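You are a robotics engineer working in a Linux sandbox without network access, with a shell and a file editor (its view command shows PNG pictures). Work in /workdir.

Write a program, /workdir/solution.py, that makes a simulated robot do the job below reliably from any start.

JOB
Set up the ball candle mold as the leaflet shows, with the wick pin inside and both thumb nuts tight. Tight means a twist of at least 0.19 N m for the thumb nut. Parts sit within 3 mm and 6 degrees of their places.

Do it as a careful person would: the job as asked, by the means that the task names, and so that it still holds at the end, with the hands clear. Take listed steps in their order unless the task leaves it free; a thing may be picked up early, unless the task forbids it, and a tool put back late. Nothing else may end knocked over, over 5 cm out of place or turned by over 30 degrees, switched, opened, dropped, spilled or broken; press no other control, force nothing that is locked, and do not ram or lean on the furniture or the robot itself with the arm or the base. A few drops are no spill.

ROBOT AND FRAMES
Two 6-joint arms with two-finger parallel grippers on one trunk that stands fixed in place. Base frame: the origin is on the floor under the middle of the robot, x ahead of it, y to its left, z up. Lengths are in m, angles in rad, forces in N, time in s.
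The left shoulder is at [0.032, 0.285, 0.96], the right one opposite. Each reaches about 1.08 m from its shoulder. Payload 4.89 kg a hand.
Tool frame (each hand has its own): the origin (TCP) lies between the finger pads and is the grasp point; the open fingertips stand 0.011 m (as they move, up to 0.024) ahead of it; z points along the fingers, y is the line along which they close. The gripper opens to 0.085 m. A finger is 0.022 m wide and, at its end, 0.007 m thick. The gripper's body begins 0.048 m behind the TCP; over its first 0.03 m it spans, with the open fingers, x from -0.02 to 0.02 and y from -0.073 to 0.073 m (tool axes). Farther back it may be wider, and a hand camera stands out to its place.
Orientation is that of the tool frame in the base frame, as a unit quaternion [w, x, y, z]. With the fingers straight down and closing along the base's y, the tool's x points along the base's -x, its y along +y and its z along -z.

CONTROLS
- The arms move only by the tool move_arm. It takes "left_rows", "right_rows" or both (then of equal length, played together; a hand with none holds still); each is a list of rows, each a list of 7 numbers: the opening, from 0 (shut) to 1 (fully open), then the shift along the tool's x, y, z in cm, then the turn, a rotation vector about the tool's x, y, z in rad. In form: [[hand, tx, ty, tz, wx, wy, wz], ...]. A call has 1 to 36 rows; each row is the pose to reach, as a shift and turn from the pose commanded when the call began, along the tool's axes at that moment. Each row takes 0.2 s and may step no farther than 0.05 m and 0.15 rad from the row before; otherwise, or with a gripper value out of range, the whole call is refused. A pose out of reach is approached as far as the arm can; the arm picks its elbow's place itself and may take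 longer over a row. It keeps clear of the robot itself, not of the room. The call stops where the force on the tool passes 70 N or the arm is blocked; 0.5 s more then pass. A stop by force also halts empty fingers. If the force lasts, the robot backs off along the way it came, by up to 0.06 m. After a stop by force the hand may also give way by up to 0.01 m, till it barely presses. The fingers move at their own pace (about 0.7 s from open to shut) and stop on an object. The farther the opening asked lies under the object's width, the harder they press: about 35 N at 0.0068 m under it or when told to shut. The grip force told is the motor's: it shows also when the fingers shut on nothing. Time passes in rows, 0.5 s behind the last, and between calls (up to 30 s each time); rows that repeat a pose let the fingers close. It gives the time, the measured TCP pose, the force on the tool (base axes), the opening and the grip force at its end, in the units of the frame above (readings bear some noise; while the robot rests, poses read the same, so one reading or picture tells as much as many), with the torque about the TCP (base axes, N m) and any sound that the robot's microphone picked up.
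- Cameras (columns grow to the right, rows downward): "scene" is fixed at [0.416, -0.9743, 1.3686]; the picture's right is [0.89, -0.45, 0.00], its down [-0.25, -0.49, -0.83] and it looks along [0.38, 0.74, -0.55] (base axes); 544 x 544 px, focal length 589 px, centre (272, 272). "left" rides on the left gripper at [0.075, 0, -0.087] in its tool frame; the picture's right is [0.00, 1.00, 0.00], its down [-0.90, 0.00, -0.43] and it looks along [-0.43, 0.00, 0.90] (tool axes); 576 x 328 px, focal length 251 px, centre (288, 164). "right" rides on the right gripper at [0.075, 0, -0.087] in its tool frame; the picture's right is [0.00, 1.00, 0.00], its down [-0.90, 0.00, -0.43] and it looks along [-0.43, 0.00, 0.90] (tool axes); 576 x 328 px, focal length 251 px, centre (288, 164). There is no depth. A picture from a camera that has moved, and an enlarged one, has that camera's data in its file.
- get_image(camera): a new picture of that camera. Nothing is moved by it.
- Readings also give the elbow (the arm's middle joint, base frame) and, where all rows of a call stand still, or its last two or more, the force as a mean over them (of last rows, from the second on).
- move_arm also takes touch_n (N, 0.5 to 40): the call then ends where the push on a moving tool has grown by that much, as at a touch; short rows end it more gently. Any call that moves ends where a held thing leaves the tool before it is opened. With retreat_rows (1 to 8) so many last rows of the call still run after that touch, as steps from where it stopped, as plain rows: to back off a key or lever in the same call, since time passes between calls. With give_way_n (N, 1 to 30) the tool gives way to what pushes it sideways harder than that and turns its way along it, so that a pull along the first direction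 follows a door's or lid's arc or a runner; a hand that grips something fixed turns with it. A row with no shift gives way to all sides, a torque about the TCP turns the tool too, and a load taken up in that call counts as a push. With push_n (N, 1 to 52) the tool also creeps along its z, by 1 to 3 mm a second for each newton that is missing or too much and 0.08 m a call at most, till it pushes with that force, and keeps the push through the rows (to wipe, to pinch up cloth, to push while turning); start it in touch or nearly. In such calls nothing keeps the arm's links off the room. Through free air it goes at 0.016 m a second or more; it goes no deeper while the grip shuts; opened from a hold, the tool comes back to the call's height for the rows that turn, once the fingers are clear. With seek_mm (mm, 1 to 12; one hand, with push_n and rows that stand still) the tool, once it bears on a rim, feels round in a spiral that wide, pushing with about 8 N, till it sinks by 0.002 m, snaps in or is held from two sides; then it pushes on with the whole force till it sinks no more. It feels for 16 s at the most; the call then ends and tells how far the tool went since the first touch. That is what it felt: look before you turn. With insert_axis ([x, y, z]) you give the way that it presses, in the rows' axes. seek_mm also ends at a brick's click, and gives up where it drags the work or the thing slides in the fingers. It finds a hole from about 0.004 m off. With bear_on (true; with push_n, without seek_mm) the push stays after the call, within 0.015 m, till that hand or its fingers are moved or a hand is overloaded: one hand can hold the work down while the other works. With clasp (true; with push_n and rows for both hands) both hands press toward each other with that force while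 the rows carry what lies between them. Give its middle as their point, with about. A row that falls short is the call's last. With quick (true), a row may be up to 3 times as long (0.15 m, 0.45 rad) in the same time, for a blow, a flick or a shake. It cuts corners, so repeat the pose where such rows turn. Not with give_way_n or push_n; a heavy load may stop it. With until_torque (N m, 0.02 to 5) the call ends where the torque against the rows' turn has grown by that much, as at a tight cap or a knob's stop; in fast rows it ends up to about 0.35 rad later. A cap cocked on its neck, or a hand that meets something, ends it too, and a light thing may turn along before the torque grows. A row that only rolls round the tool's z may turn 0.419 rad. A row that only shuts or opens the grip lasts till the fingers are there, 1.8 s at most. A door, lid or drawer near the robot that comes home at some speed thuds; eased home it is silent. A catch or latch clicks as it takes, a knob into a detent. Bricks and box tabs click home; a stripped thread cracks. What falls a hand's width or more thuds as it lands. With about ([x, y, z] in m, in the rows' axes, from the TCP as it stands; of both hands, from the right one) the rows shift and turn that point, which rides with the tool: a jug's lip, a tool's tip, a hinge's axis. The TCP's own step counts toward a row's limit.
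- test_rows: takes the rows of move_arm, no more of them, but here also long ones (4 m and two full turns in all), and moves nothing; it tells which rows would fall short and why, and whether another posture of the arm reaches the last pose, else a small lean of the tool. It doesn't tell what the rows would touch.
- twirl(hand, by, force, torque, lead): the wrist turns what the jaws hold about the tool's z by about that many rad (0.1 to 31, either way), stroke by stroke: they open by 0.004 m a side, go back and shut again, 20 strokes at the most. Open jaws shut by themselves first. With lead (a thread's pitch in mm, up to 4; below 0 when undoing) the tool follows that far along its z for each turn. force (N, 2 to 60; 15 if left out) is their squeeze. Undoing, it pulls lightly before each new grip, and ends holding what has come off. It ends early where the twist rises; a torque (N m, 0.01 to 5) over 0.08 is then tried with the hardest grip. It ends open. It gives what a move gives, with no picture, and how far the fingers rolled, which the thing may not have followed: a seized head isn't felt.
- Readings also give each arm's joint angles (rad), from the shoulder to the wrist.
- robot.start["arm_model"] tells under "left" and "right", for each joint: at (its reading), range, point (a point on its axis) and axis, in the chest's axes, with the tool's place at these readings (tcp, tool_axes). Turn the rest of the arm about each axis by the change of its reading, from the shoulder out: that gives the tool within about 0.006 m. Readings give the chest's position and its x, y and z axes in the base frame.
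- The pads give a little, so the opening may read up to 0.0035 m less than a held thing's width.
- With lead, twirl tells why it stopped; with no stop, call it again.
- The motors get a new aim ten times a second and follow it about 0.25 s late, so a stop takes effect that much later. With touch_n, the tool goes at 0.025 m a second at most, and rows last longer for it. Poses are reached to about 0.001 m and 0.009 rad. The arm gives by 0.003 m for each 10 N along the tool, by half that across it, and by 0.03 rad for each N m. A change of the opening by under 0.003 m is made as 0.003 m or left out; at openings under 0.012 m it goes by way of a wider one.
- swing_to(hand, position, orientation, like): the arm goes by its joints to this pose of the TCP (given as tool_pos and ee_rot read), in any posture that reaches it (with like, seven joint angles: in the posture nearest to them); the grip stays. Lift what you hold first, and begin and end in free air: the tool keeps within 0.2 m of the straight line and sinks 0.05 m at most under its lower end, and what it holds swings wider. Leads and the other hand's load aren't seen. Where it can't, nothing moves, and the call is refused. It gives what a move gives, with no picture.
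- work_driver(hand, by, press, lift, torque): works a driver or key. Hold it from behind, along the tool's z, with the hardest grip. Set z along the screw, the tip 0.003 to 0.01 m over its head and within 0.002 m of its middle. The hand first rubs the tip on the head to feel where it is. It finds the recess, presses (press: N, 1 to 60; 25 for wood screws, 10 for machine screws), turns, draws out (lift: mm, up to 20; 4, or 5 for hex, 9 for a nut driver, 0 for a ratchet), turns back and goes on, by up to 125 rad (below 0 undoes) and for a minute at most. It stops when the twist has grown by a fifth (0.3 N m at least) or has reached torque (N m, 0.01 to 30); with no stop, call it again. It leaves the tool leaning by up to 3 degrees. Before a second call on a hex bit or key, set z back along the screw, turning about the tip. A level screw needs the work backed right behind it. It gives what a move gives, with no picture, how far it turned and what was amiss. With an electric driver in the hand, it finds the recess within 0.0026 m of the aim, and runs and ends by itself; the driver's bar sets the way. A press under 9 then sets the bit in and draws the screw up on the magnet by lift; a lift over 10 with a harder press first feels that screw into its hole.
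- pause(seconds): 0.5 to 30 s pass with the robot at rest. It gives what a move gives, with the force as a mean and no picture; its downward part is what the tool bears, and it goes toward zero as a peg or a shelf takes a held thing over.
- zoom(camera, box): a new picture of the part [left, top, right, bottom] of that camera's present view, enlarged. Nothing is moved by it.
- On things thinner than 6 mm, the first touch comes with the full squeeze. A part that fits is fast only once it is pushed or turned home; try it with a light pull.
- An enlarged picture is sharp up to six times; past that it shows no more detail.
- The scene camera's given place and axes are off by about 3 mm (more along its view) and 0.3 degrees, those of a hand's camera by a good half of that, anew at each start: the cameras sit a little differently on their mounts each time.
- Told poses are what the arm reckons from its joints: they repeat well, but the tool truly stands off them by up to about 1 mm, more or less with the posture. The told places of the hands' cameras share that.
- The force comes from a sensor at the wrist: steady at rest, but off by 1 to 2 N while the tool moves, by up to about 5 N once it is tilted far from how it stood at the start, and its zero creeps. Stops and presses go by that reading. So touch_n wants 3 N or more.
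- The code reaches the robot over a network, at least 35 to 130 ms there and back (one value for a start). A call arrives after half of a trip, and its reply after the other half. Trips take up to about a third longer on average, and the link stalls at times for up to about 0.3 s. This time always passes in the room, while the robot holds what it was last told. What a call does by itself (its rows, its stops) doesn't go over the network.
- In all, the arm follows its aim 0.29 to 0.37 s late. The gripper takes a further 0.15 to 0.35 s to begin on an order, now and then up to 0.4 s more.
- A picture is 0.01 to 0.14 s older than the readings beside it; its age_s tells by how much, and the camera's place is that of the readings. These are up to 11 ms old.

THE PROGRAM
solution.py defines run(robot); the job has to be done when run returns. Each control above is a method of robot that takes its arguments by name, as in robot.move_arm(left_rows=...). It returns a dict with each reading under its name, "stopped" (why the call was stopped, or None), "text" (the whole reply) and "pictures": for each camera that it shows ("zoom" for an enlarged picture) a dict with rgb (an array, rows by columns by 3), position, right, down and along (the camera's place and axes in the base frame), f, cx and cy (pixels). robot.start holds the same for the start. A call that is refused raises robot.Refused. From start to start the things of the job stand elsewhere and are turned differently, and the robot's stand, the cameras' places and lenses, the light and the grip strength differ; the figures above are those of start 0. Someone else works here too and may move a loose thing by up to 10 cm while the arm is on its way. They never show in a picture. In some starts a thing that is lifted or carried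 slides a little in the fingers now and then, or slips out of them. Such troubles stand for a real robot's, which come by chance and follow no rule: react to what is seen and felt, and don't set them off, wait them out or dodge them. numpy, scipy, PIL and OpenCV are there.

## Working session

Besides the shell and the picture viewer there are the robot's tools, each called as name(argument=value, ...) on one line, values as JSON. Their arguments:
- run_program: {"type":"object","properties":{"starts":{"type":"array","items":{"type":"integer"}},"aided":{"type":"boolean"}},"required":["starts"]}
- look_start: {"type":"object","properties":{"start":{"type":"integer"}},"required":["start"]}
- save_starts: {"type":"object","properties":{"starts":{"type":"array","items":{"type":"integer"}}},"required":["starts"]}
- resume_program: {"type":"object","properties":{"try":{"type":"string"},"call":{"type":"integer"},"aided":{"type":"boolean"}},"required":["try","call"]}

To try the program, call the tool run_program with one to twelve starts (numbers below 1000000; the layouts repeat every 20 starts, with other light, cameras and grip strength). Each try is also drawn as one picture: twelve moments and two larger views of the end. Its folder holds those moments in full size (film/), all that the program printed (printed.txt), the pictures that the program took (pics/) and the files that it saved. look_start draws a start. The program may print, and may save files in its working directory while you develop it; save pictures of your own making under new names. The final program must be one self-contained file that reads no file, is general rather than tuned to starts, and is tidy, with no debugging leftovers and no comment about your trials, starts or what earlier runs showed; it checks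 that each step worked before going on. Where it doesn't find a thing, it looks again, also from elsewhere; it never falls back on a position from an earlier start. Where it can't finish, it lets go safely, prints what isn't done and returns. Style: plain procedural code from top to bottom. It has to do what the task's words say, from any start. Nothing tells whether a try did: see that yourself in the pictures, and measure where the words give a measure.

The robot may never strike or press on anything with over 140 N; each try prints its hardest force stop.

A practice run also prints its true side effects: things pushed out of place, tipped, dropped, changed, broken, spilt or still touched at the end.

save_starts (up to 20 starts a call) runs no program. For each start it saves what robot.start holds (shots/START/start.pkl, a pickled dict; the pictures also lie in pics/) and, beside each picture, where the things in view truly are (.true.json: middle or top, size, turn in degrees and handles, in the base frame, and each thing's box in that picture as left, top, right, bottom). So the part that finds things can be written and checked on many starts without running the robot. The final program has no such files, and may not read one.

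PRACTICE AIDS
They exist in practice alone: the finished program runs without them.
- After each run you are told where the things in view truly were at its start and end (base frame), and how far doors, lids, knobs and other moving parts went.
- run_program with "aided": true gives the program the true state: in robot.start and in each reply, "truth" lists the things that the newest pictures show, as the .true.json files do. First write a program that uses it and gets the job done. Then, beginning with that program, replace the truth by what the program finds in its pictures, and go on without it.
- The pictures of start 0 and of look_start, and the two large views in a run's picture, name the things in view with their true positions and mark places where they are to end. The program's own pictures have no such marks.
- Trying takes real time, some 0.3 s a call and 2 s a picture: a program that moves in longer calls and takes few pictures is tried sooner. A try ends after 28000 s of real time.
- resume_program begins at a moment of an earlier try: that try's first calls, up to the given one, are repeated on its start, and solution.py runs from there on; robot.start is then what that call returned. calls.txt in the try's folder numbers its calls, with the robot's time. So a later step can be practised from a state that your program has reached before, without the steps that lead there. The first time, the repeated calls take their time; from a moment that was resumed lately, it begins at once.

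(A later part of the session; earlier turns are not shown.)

run_program(starts=[90,91,92,93,94,95,96,97,98,99], aided=false)

```text
start 90: the program ran to its end; ended at 1002 s after 397 calls; force stops 0; side effects: none; picture: runs/025_start90/film.png
truly, at the start (base frame, m): mold stand middle [0.892, -0.032, 0.771], turned -96.0 degrees; lower mold half middle [0.76, 0.163, 0.757], turned -92.0 degrees; wick pin middle [0.847, -0.155, 0.799], turned -89.0 degrees; red gasket middle [0.84, -0.234, 0.755], turned 1.0 degrees; domed mold half middle [0.913, 0.152, 0.761], turned -91.0 degrees; yellow pouring cup middle [0.899, -0.154, 0.762], turned -89.0 degrees; thumb nut middle [0.806, -0.156, 0.758], turned -89.0 degrees; thumb nut middle [0.764, -0.157, 0.758], turned -89.0 degrees; wick bar middle [0.628, 0.314, 0.746], turned 0.0 degrees; wick bar middle [0.628, 0.361, 0.746], turned 0.0 degrees; leaflet middle [0.843, -0.526, 0.873], turned -83.0 degrees; wick bar middle [0.628, 0.408, 0.746], turned 0.0 degrees; parts board middle [0.84, -0.204, 0.748], turned -89.0 degrees; wick bar middle [0.628, 0.455, 0.746], turned 0.0 degrees; red wick stopper middle [0.683, 0.525, 0.746], turned -90.0 degrees; red wick stopper middle [0.733, 0.525, 0.746], turned -90.0 degrees
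truly, at the end (base frame, m): mold stand middle [0.847, -0.02, 0.771], turned -79.0 degrees; lower mold half middle [0.846, -0.019, 0.771], turned -79.0 degrees; wick pin middle [0.847, -0.02, 0.811], turned -107.0 degrees; red gasket middle [0.846, -0.02, 0.79], turned -79.0 degrees; domed mold half middle [0.846, -0.019, 0.812], turned -79.0 degrees; yellow pouring cup middle [0.847, -0.02, 0.843], turned -106.0 degrees; thumb nut middle [0.857, -0.074, 0.808], turned -88.0 degrees; thumb nut middle [0.836, 0.034, 0.808], turned -91.0 degrees; wick bar middle [0.628, 0.314, 0.746], turned 0.0 degrees; wick bar middle [0.628, 0.361, 0.746], turned 0.0 degrees; parts board middle [0.84, -0.204, 0.748], turned -89.0 degrees; wick bar middle [0.628, 0.408, 0.746], turned 0.0 degrees; wick bar middle [0.628, 0.455, 0.746], turned 0.0 degrees; leaflet middle [0.843, -0.526, 0.873], turned -83.0 degrees; red wick stopper middle [0.683, 0.525, 0.746], turned -90.0 degrees; red wick stopper middle [0.733, 0.525, 0.746], turned -90.0 degrees
The mold is set up.

start 91: the program ran to its end; ended at 927 s after 393 calls; force stops 0; side effects: none; picture: runs/025_start91/film.png
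truly, at the start (base frame, m): mold stand middle [0.89, -0.037, 0.771], turned -121.0 degrees; lower mold half middle [0.767, 0.144, 0.757], turned -93.0 degrees; wick pin middle [0.884, -0.174, 0.799], turned -87.0 degrees; red gasket middle [0.88, -0.253, 0.755], turned 3.0 degrees; domed mold half middle [0.922, 0.142, 0.761], turned -86.0 degrees; yellow pouring cup middle [0.936, -0.172, 0.762], turned -87.0 degrees; thumb nut middle [0.843, -0.176, 0.758], turned -87.0 degrees; thumb nut middle [0.801, -0.178, 0.758], turned -87.0 degrees; wick bar middle [0.628, 0.314, 0.746], turned 0.0 degrees; wick bar middle [0.628, 0.361, 0.746], turned 0.0 degrees; wick bar middle [0.628, 0.408, 0.746], turned 0.0 degrees; wick bar middle [0.628, 0.455, 0.746], turned 0.0 degrees; red wick stopper middle [0.683, 0.525, 0.746], turned -90.0 degrees; red wick stopper middle [0.733, 0.525, 0.746], turned -90.0 degrees; leaflet middle [0.847, -0.534, 0.873], turned -91.0 degrees; parts board middle [0.878, -0.223, 0.748], turned -87.0 degrees
truly, at the end (base frame, m): mold stand middle [0.842, -0.045, 0.771], turned -103.0 degrees; lower mold half middle [0.842, -0.045, 0.771], turned -103.0 degrees; wick pin middle [0.843, -0.045, 0.811], turned -61.0 degrees; red gasket middle [0.841, -0.044, 0.79], turned 77.0 degrees; domed mold half middle [0.842, -0.045, 0.812], turned -103.0 degrees; yellow pouring cup middle [0.841, -0.045, 0.843], turned -84.0 degrees; thumb nut middle [0.829, -0.098, 0.808], turned -89.0 degrees; thumb nut middle [0.855, 0.009, 0.808], turned -111.0 degrees; wick bar middle [0.628, 0.314, 0.746], turned 0.0 degrees; wick bar middle [0.628, 0.361, 0.746], turned 0.0 degrees; wick bar middle [0.628, 0.408, 0.746], turned 0.0 degrees; parts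 board middle [0.879, -0.224, 0.748], turned -87.0 degrees; wick bar middle [0.628, 0.455, 0.746], turned 0.0 degrees; leaflet middle [0.847, -0.534, 0.873], turned -91.0 degrees; red wick stopper middle [0.683, 0.525, 0.746], turned -90.0 degrees; red wick stopper middle [0.733, 0.525, 0.746], turned -90.0 degrees
The mold is set up.

start 92: the program ran to its end; ended at 811 s after 349 calls; force stops 0; side effects: none; picture: runs/025_start92/film.png
truly, at the start (base frame, m): mold stand middle [0.814, -0.019, 0.771], turned -89.0 degrees; lower mold half middle [0.761, 0.157, 0.757], turned -89.0 degrees; wick pin middle [0.837, -0.151, 0.799], turned -97.0 degrees; red gasket middle [0.819, -0.227, 0.755], turned -7.0 degrees; domed mold half middle [0.924, 0.157, 0.761], turned -98.0 degrees; yellow pouring cup middle [0.888, -0.158, 0.762], turned -97.0 degrees; thumb nut middle [0.796, -0.146, 0.758], turned -97.0 degrees; thumb nut middle [0.754, -0.141, 0.758], turned -97.0 degrees; wick bar middle [0.628, 0.314, 0.746], turned 0.0 degrees; wick bar middle [0.628, 0.361, 0.746], turned 0.0 degrees; wick bar middle [0.628, 0.408, 0.746], turned 0.0 degrees; wick bar middle [0.628, 0.455, 0.746], turned 0.0 degrees; red wick stopper middle [0.683, 0.525, 0.746], turned -90.0 degrees; red wick stopper middle [0.733, 0.525, 0.746], turned -90.0 degrees; leaflet middle [0.853, -0.531, 0.873], turned -86.0 degrees; parts board middle [0.823, -0.198, 0.748], turned -97.0 degrees
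truly, at the end (base frame, m): mold stand middle [0.813, -0.019, 0.771], turned -89.0 degrees; lower mold half middle [0.812, -0.019, 0.771], turned -89.0 degrees; wick pin middle [0.812, -0.02, 0.811], turned -108.0 degrees; red gasket middle [0.813, -0.02, 0.79], turned 91.0 degrees; domed mold half middle [0.813, -0.019, 0.812], turned -89.0 degrees; yellow pouring cup middle [0.813, -0.019, 0.843], turned -92.0 degrees; thumb nut middle [0.814, -0.074, 0.808], turned -108.0 degrees; thumb nut middle [0.811, 0.036, 0.808], turned -98.0 degrees; wick bar middle [0.628, 0.314, 0.746], turned 0.0 degrees; wick bar middle [0.628, 0.361, 0.746], turned 0.0 degrees; parts board middle [0.823, -0.198, 0.748], turned -97.0 degrees; wick bar middle [0.628, 0.408, 0.746], turned 0.0 degrees; wick bar middle [0.628, 0.455, 0.746], turned 0.0 degrees; leaflet middle [0.853, -0.531, 0.873], turned -86.0 degrees; red wick stopper middle [0.683, 0.525, 0.746], turned -90.0 degrees; red wick stopper middle [0.733, 0.525, 0.746], turned -90.0 degrees
The mold is set up.

start 93: the program ran to its end; ended at 965 s after 390 calls; force stops 0; side effects: none; picture: runs/025_start93/film.png
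truly, at the start (base frame, m): mold stand middle [0.838, -0.027, 0.771], turned -122.0 degrees; lower mold half middle [0.782, 0.152, 0.757], turned -97.0 degrees; wick pin middle [0.875, -0.157, 0.799], turned -91.0 degrees; red gasket middle [0.866, -0.235, 0.755], turned -1.0 degrees; domed mold half middle [0.905, 0.159, 0.761], turned -91.0 degrees; yellow pouring cup middle [0.927, -0.158, 0.762], turned -91.0 degrees; thumb nut middle [0.834, -0.157, 0.758], turned -91.0 degrees; thumb nut middle [0.792, -0.156, 0.758], turned -91.0 degrees; wick bar middle [0.628, 0.314, 0.746], turned 0.0 degrees; wick bar middle [0.628, 0.361, 0.746], turned 0.0 degrees; wick bar middle [0.628, 0.408, 0.746], turned 0.0 degrees; wick bar middle [0.628, 0.455, 0.746], turned 0.0 degrees; leaflet middle [0.84, -0.522, 0.873], turned -96.0 degrees
truly, at the end (base frame, m): mold stand middle [0.813, -0.014, 0.771], turned -118.0 degrees; lower mold half middle [0.812, -0.014, 0.771], turned -118.0 degrees; wick pin middle [0.811, -0.014, 0.811], turned -33.0 degrees; red gasket middle [0.813, -0.014, 0.79], turned 62.0 degrees; domed mold half middle [0.812, -0.015, 0.812], turned -117.0 degrees; yellow pouring cup middle [0.812, -0.015, 0.843], turned -30.0 degrees; thumb nut middle [0.787, -0.063, 0.808], turned -103.0 degrees; thumb nut middle [0.839, 0.034, 0.808], turned -89.0 degrees; wick bar middle [0.628, 0.314, 0.746], turned 0.0 degrees; wick bar middle [0.628, 0.361, 0.746], turned 0.0 degrees; wick bar middle [0.628, 0.408, 0.746], turned 0.0 degrees; parts board middle [0.866, -0.206, 0.748], turned -91.0 degrees; wick bar middle [0.628, 0.455, 0.746], turned 0.0 degrees; leaflet middle [0.84, -0.522, 0.873], turned -96.0 degrees; red wick stopper middle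 [0.683, 0.525, 0.746], turned -90.0 degrees; red wick stopper middle [0.733, 0.525, 0.746], turned -90.0 degrees
The mold is set up.

start 94: the program ran to its end; ended at 923 s after 362 calls; force stops 0; side effects: none; picture: runs/025_start94/film.png
truly, at the start (base frame, m): mold stand middle [0.824, -0.041, 0.771], turned -90.0 degrees; lower mold half middle [0.802, 0.161, 0.757], turned -95.0 degrees; wick pin middle [0.866, -0.169, 0.799], turned -88.0 degrees; red gasket middle [0.861, -0.247, 0.755], turned 2.0 degrees; domed mold half middle [0.921, 0.135, 0.761], turned -105.0 degrees; yellow pouring cup middle [0.918, -0.166, 0.762], turned -88.0 degrees; thumb nut middle [0.825, -0.17, 0.758], turned -88.0 degrees; thumb nut middle [0.783, -0.172, 0.758], turned -88.0 degrees; wick bar middle [0.628, 0.314, 0.746], turned 0.0 degrees; parts board middle [0.86, -0.217, 0.748], turned -88.0 degrees; wick bar middle [0.628, 0.361, 0.746], turned 0.0 degrees; leaflet middle [0.871, -0.522, 0.873], turned -91.0 degrees; wick bar middle [0.628, 0.408, 0.746], turned 0.0 degrees; wick bar middle [0.628, 0.455, 0.746], turned 0.0 degrees
truly, at the end (base frame, m): mold stand middle [0.824, -0.041, 0.771], turned -89.0 degrees; lower mold half middle [0.823, -0.041, 0.771], turned -90.0 degrees; wick pin middle [0.824, -0.041, 0.811], turned -80.0 degrees; red gasket middle [0.823, -0.041, 0.79], turned 91.0 degrees; domed mold half middle [0.824, -0.041, 0.812], turned -89.0 degrees; yellow pouring cup middle [0.824, -0.041, 0.843], turned -99.0 degrees; thumb nut middle [0.824, -0.096, 0.808], turned -85.0 degrees; thumb nut middle [0.823, 0.014, 0.808], turned -70.0 degrees; wick bar middle [0.628, 0.314, 0.746], turned 0.0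 degrees; wick bar middle [0.628, 0.361, 0.746], turned 0.0 degrees; parts board middle [0.86, -0.217, 0.748], turned -88.0 degrees; wick bar middle [0.628, 0.408, 0.746], turned 0.0 degrees; wick bar middle [0.628, 0.455, 0.746], turned 0.0 degrees; leaflet middle [0.871, -0.522, 0.873], turned -91.0 degrees; red wick stopper middle [0.683, 0.525, 0.746], turned -90.0 degrees; red wick stopper middle [0.733, 0.525, 0.746], turned -90.0 degrees
The mold is set up.

start 95: the program ran to its end; ended at 995 s after 420 calls; force stops 0; side effects: none; picture: runs/025_start95/film.png
truly, at the start (base frame, m): mold stand middle [0.812, -0.044, 0.771], turned -99.0 degrees; lower mold half middle [0.791, 0.122, 0.757], turned -84.0 degrees; wick pin middle [0.876, -0.17, 0.799], turned -91.0 degrees; red gasket middle [0.867, -0.248, 0.755], turned -1.0 degrees; domed mold half middle [0.903, 0.134, 0.761], turned -87.0 degrees; yellow pouring cup middle [0.928, -0.171, 0.762], turned -91.0 degrees; thumb nut middle [0.835, -0.17, 0.758], turned -91.0 degrees; thumb nut middle [0.793, -0.169, 0.758], turned -91.0 degrees; leaflet middle [0.837, -0.525, 0.873], turned -87.0 degrees; parts board middle [0.867, -0.218, 0.748], turned -91.0 degrees; wick bar middle [0.628, 0.314, 0.746], turned 0.0 degrees; wick bar middle [0.628, 0.361, 0.746], turned 0.0 degrees; wick bar middle [0.628, 0.408, 0.746], turned 0.0 degrees; wick bar middle [0.628, 0.455, 0.746], turned 0.0 degrees
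truly, at the end (base frame, m): mold stand middle [0.811, -0.044, 0.771], turned -99.0 degrees; lower mold half middle [0.811, -0.044, 0.771], turned -99.0 degrees; wick pin middle [0.811, -0.044, 0.811], turned -106.0 degrees; red gasket middle [0.812, -0.044, 0.79], turned 81.0 degrees; domed mold half middle [0.811, -0.043, 0.812], turned -99.0 degrees; yellow pouring cup middle [0.811, -0.043, 0.843], turned -81.0 degrees; thumb nut middle [0.803, -0.098, 0.808], turned -84.0 degrees; thumb nut middle [0.82, 0.011, 0.808], turned -106.0 degrees; wick bar middle [0.628, 0.314, 0.746], turned 0.0 degrees; wick bar middle [0.628, 0.361, 0.746], turned 0.0 degrees; wick bar middle [0.628, 0.408, 0.746], turned 0.0 degrees; parts board middle [0.867, -0.219, 0.748], turned -90.0 degrees; wick bar middle [0.628, 0.455, 0.746], turned 0.0 degrees; leaflet middle [0.837, -0.525, 0.873], turned -87.0 degrees; red wick stopper middle [0.683, 0.525, 0.746], turned -90.0 degrees; red wick stopper middle [0.733, 0.525, 0.746], turned -90.0 degrees
Setback: the gasket has slipped out of the fingers
Setback: the dome is not where it was
Setback: the second nut has slipped out of the fingers
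The mold is set up.

start 96: the program ran to its end; ended at 1015 s after 427 calls; force stops 0; side effects: none; picture: runs/025_start96/film.png
truly, at the start (base frame, m): mold stand middle [0.877, -0.03, 0.771], turned -69.0 degrees; lower mold half middle [0.8, 0.157, 0.757], turned -87.0 degrees; wick pin middle [0.861, -0.162, 0.799], turned -88.0 degrees; red gasket middle [0.855, -0.241, 0.755], turned 2.0 degrees; domed mold half middle [0.919, 0.145, 0.761], turned -96.0 degrees; yellow pouring cup middle [0.913, -0.161, 0.762], turned -88.0 degrees; thumb nut middle [0.82, -0.164, 0.758], turned -88.0 degrees; thumb nut middle [0.778, -0.165, 0.758], turned -88.0 degrees; wick bar middle [0.628, 0.314, 0.746], turned 0.0 degrees; wick bar middle [0.628, 0.361, 0.746], turned 0.0 degrees; wick bar middle [0.628, 0.408, 0.746], turned 0.0 degrees; wick bar middle [0.628, 0.455, 0.746], turned 0.0 degrees; red wick stopper middle [0.683, 0.525, 0.746], turned -90.0 degrees; red wick stopper middle [0.733, 0.525, 0.746], turned -90.0 degrees; leaflet middle [0.824, -0.517, 0.873], turned -93.0 degrees; waxed wick middle [0.698, 0.65, 0.781], turned -90.0 degrees
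truly, at the end (base frame, m): mold stand middle [0.853, -0.022, 0.771], turned -70.0 degrees; lower mold half middle [0.852, -0.022, 0.771], turned 110.0 degrees; wick pin middle [0.853, -0.022, 0.811], turned -72.0 degrees; red gasket middle [0.852, -0.022, 0.79], turned -71.0 degrees; domed mold half middle [0.854, -0.023, 0.812], turned -71.0 degrees; yellow pouring cup middle [0.853, -0.023, 0.843], turned -77.0 degrees; thumb nut middle [0.871, -0.074, 0.808], turned -122.0 degrees; thumb nut middle [0.835, 0.029, 0.808], turned -102.0 degrees; wick bar middle [0.628, 0.314, 0.746], turned 0.0 degrees; wick bar middle [0.628, 0.361, 0.746], turned 0.0 degrees; parts board middle [0.855, -0.211, 0.748], turned -88.0 degrees; wick bar middle [0.628, 0.408, 0.746], turned 0.0 degrees; wick bar middle [0.628, 0.455, 0.746], turned 0.0 degrees; leaflet middle [0.824, -0.517, 0.873], turned -93.0 degrees; red wick stopper middle [0.683, 0.525, 0.746], turned -90.0 degrees; red wick stopper middle [0.733, 0.525, 0.746], turned -90.0 degrees
Setback: the lower half has slipped out of the fingers
The mold is set up.

start 97: the program ran to its end; ended at 1007 s after 407 calls; force stops 0; side effects: none; picture: runs/025_start97/film.png
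truly, at the start (base frame, m): mold stand middle [0.858, -0.025, 0.771], turned -119.0 degrees; lower mold half middle [0.798, 0.148, 0.757], turned -92.0 degrees; wick pin middle [0.863, -0.161, 0.799], turned -89.0 degrees; red gasket middle [0.856, -0.239, 0.755], turned 1.0 degrees; domed mold half middle [0.899, 0.162, 0.761], turned -92.0 degrees; yellow pouring cup middle [0.915, -0.16, 0.762], turned -89.0 degrees; thumb nut middle [0.822, -0.161, 0.758], turned -89.0 degrees; thumb nut middle [0.78, -0.162, 0.758], turned -89.0 degrees; wick bar middle [0.628, 0.314, 0.746], turned 0.0 degrees; wick bar middle [0.628, 0.361, 0.746], turned 0.0 degrees; wick bar middle [0.628, 0.408, 0.746], turned 0.0 degrees; wick bar middle [0.628, 0.455, 0.746], turned 0.0 degrees; parts board middle [0.856, -0.209, 0.748], turned -89.0 degrees
truly, at the end (base frame, m): mold stand middle [0.822, -0.02, 0.771], turned -107.0 degrees; lower mold half middle [0.822, -0.02, 0.771], turned -106.0 degrees; wick pin middle [0.822, -0.021, 0.811], turned -62.0 degrees; red gasket middle [0.823, -0.02, 0.79], turned 74.0 degrees; domed mold half middle [0.822, -0.021, 0.812], turned -106.0 degrees; yellow pouring cup middle [0.822, -0.02, 0.843], turned -94.0 degrees; thumb nut middle [0.807, -0.073, 0.808], turned -67.0 degrees; thumb nut middle [0.838, 0.032, 0.808], turned -84.0 degrees; wick bar middle [0.628, 0.314, 0.746], turned 0.0 degrees; wick bar middle [0.628, 0.361, 0.746], turned 0.0 degrees; parts board middle [0.856, -0.209, 0.748], turned -89.0 degrees; wick bar middle [0.628, 0.408, 0.746], turned 0.0 degrees; wick bar middle [0.628, 0.455, 0.746], turned 0.0 degrees; leaflet middle [0.836, -0.536, 0.873], turned -91.0 degrees; red wick stopper middle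 [0.683, 0.525, 0.746], turned -90.0 degrees; red wick stopper middle [0.733, 0.525, 0.746], turned -90.0 degrees
The mold is set up.

start 98: the program ran to its end; ended at 926 s after 363 calls; force stops 0; side effects: none; picture: runs/025_start98/film.png
truly, at the start (base frame, m): mold stand middle [0.821, -0.036, 0.771], turned -75.0 degrees; lower mold half middle [0.773, 0.165, 0.757], turned -88.0 degrees; wick pin middle [0.869, -0.169, 0.799], turned -91.0 degrees; red gasket middle [0.86, -0.247, 0.755], turned -1.0 degrees; domed mold half middle [0.92, 0.158, 0.761], turned -81.0 degrees; yellow pouring cup middle [0.921, -0.17, 0.762], turned -91.0 degrees; thumb nut middle [0.828, -0.168, 0.758], turned -91.0 degrees; thumb nut middle [0.786, -0.168, 0.758], turned -91.0 degrees; wick bar middle [0.628, 0.314, 0.746], turned 0.0 degrees; wick bar middle [0.628, 0.361, 0.746], turned 0.0 degrees; wick bar middle [0.628, 0.408, 0.746], turned 0.0 degrees; wick bar middle [0.628, 0.455, 0.746], turned 0.0 degrees; red wick stopper middle [0.683, 0.525, 0.746], turned -90.0 degrees; red wick stopper middle [0.733, 0.525, 0.746], turned -90.0 degrees
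truly, at the end (base frame, m): mold stand middle [0.821, -0.036, 0.771], turned -76.0 degrees; lower mold half middle [0.821, -0.036, 0.771], turned -76.0 degrees; wick pin middle [0.821, -0.037, 0.811], turned -90.0 degrees; red gasket middle [0.82, -0.036, 0.79], turned 104.0 degrees; domed mold half middle [0.821, -0.036, 0.812], turned -76.0 degrees; yellow pouring cup middle [0.821, -0.036, 0.843], turned -78.0 degrees; thumb nut middle [0.834, -0.09, 0.808], turned -114.0 degrees; thumb nut middle [0.807, 0.017, 0.808], turned -84.0 degrees; wick bar middle [0.628, 0.314, 0.746], turned 0.0 degrees; wick bar middle [0.628, 0.361, 0.746], turned 0.0 degrees; parts board middle [0.86, -0.218, 0.748], turned -91.0 degrees; wick bar middle [0.628, 0.408, 0.746], turned 0.0 degrees; wick bar middle [0.628, 0.455, 0.746], turned 0.0 degrees; leaflet middle [0.839, -0.522, 0.873], turned -90.0 degrees; red wick stopper middle [0.683, 0.525, 0.746], turned -90.0 degrees; red wick stopper middle [0.733, 0.525, 0.746], turned -90.0 degrees
The mold is set up.

start 99: the program ran to its end; ended at 1023 s after 467 calls; force stops 0; side effects: none; picture: runs/025_start99/film.png
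truly, at the start (base frame, m): mold stand middle [0.844, -0.023, 0.771], turned -89.0 degrees; lower mold half middle [0.788, 0.152, 0.757], turned -100.0 degrees; wick pin middle [0.86, -0.165, 0.799], turned -90.0 degrees; red gasket middle [0.852, -0.243, 0.755], turned 0.0 degrees; domed mold half middle [0.935, 0.144, 0.761], turned -92.0 degrees; yellow pouring cup middle [0.912, -0.165, 0.762], turned -90.0 degrees; thumb nut middle [0.819, -0.165, 0.758], turned -90.0 degrees; thumb nut middle [0.777, -0.165, 0.758], turned -90.0 degrees; wick bar middle [0.628, 0.314, 0.746], turned 0.0 degrees; wick bar middle [0.628, 0.361, 0.746], turned 0.0 degrees; wick bar middle [0.628, 0.408, 0.746], turned 0.0 degrees; leaflet middle [0.84, -0.523, 0.873], turned -93.0 degrees; wick bar middle [0.628, 0.455, 0.746], turned 0.0 degrees; parts board middle [0.852, -0.213, 0.748], turned -90.0 degrees
truly, at the end (base frame, m): mold stand middle [0.838, -0.021, 0.771], turned -90.0 degrees; lower mold half middle [0.837, -0.02, 0.771], turned -90.0 degrees; wick pin middle [0.838, -0.02, 0.811], turned -93.0 degrees; red gasket middle [0.839, -0.022, 0.79], turned -91.0 degrees; domed mold half middle [0.838, -0.021, 0.812], turned -91.0 degrees; yellow pouring cup middle [0.838, -0.021, 0.843], turned -83.0 degrees; thumb nut middle [0.838, -0.076, 0.808], turned -74.0 degrees; thumb nut middle [0.839, 0.034, 0.808], turned -114.0 degrees; wick bar middle [0.628, 0.314, 0.746], turned 0.0 degrees; wick bar middle [0.628, 0.361, 0.746], turned 0.0 degrees; parts board middle [0.852, -0.213, 0.748], turned -90.0 degrees; wick bar middle [0.628, 0.408, 0.746], turned 0.0 degrees; wick bar middle [0.628, 0.455, 0.746], turned 0.0 degrees; leaflet middle [0.84, -0.523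, 0.873], turned -93.0 degrees; red wick stopper middle [0.683, 0.525, 0.746], turned -90.0 degrees; red wick stopper middle [0.733, 0.525, 0.746], turned -90.0 degrees
Setback: the second nut has slipped out of the fingers
Setback: the second nut has slipped out of the fingers
The mold is set up.
```

```bash
cd /workdir; ls runs/025_start90; for s in 90 91 92 93 94 95 96 97 98 99; do echo == $s; grep -i twirl runs/025_start$s/calls.txt | cut -c1-260; done | head -70
```

```text
calls.txt
film
film.png
pics
printed.txt
solution.py
== 90
298 520.5 s twirl
299 583.6 s twirl
300 610.2 s twirl
321 698.9 s twirl
322 762.0 s twirl
323 796.1 s twirl
339 878.1 s twirl
340 891.0 s twirl
358 948.8 s twirl
== 91
302 536.3 s twirl
303 600.8 s twirl
304 625.9 s twirl
321 713.8 s twirl
322 777.7 s twirl
323 801.5 s twirl
339 836.5 s twirl
355 873.4 s twirl
== 92
254 429.6 s twirl
255 491.8 s twirl
256 516.0 s twirl
272 600.7 s twirl
273 663.0 s twirl
274 687.2 s twirl
291 721.4 s twirl
307 755.9 s twirl
== 93
295 492.5 s twirl
296 554.9 s twirl
297 580.6 s twirl
313 665.0 s twirl
314 727.4 s twirl
315 788.5 s twirl
316 815.0 s twirl
333 848.0 s twirl
348 911.0 s twirl
== 94
268 464.5 s twirl
269 526.9 s twirl
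270 550.6 s twirl
286 635.5 s twirl
287 698.5 s twirl
288 746.7 s twirl
306 823.2 s twirl
307 835.8 s twirl
326 872.5 s twirl
== 95
322 537.6 s twirl
323 601.5 s twirl
324 628.1 s twirl
343 715.8 s twirl
344 780.3 s twirl
345 805.2 s twirl
364 844.4 s twirl
380 919.9 s twirl
381 943.1 s twirl
== 96
328 612.4 s twirl
329 677.9 s twirl
330 703.2 s twirl
347 792.6 s twirl
348 858.6 s twirl
349 884.4 s twirl
368 920.6 s twirl
388 960.4 s twirl
== 97
313 561.7 s twirl
314 626.5 s twirl
```

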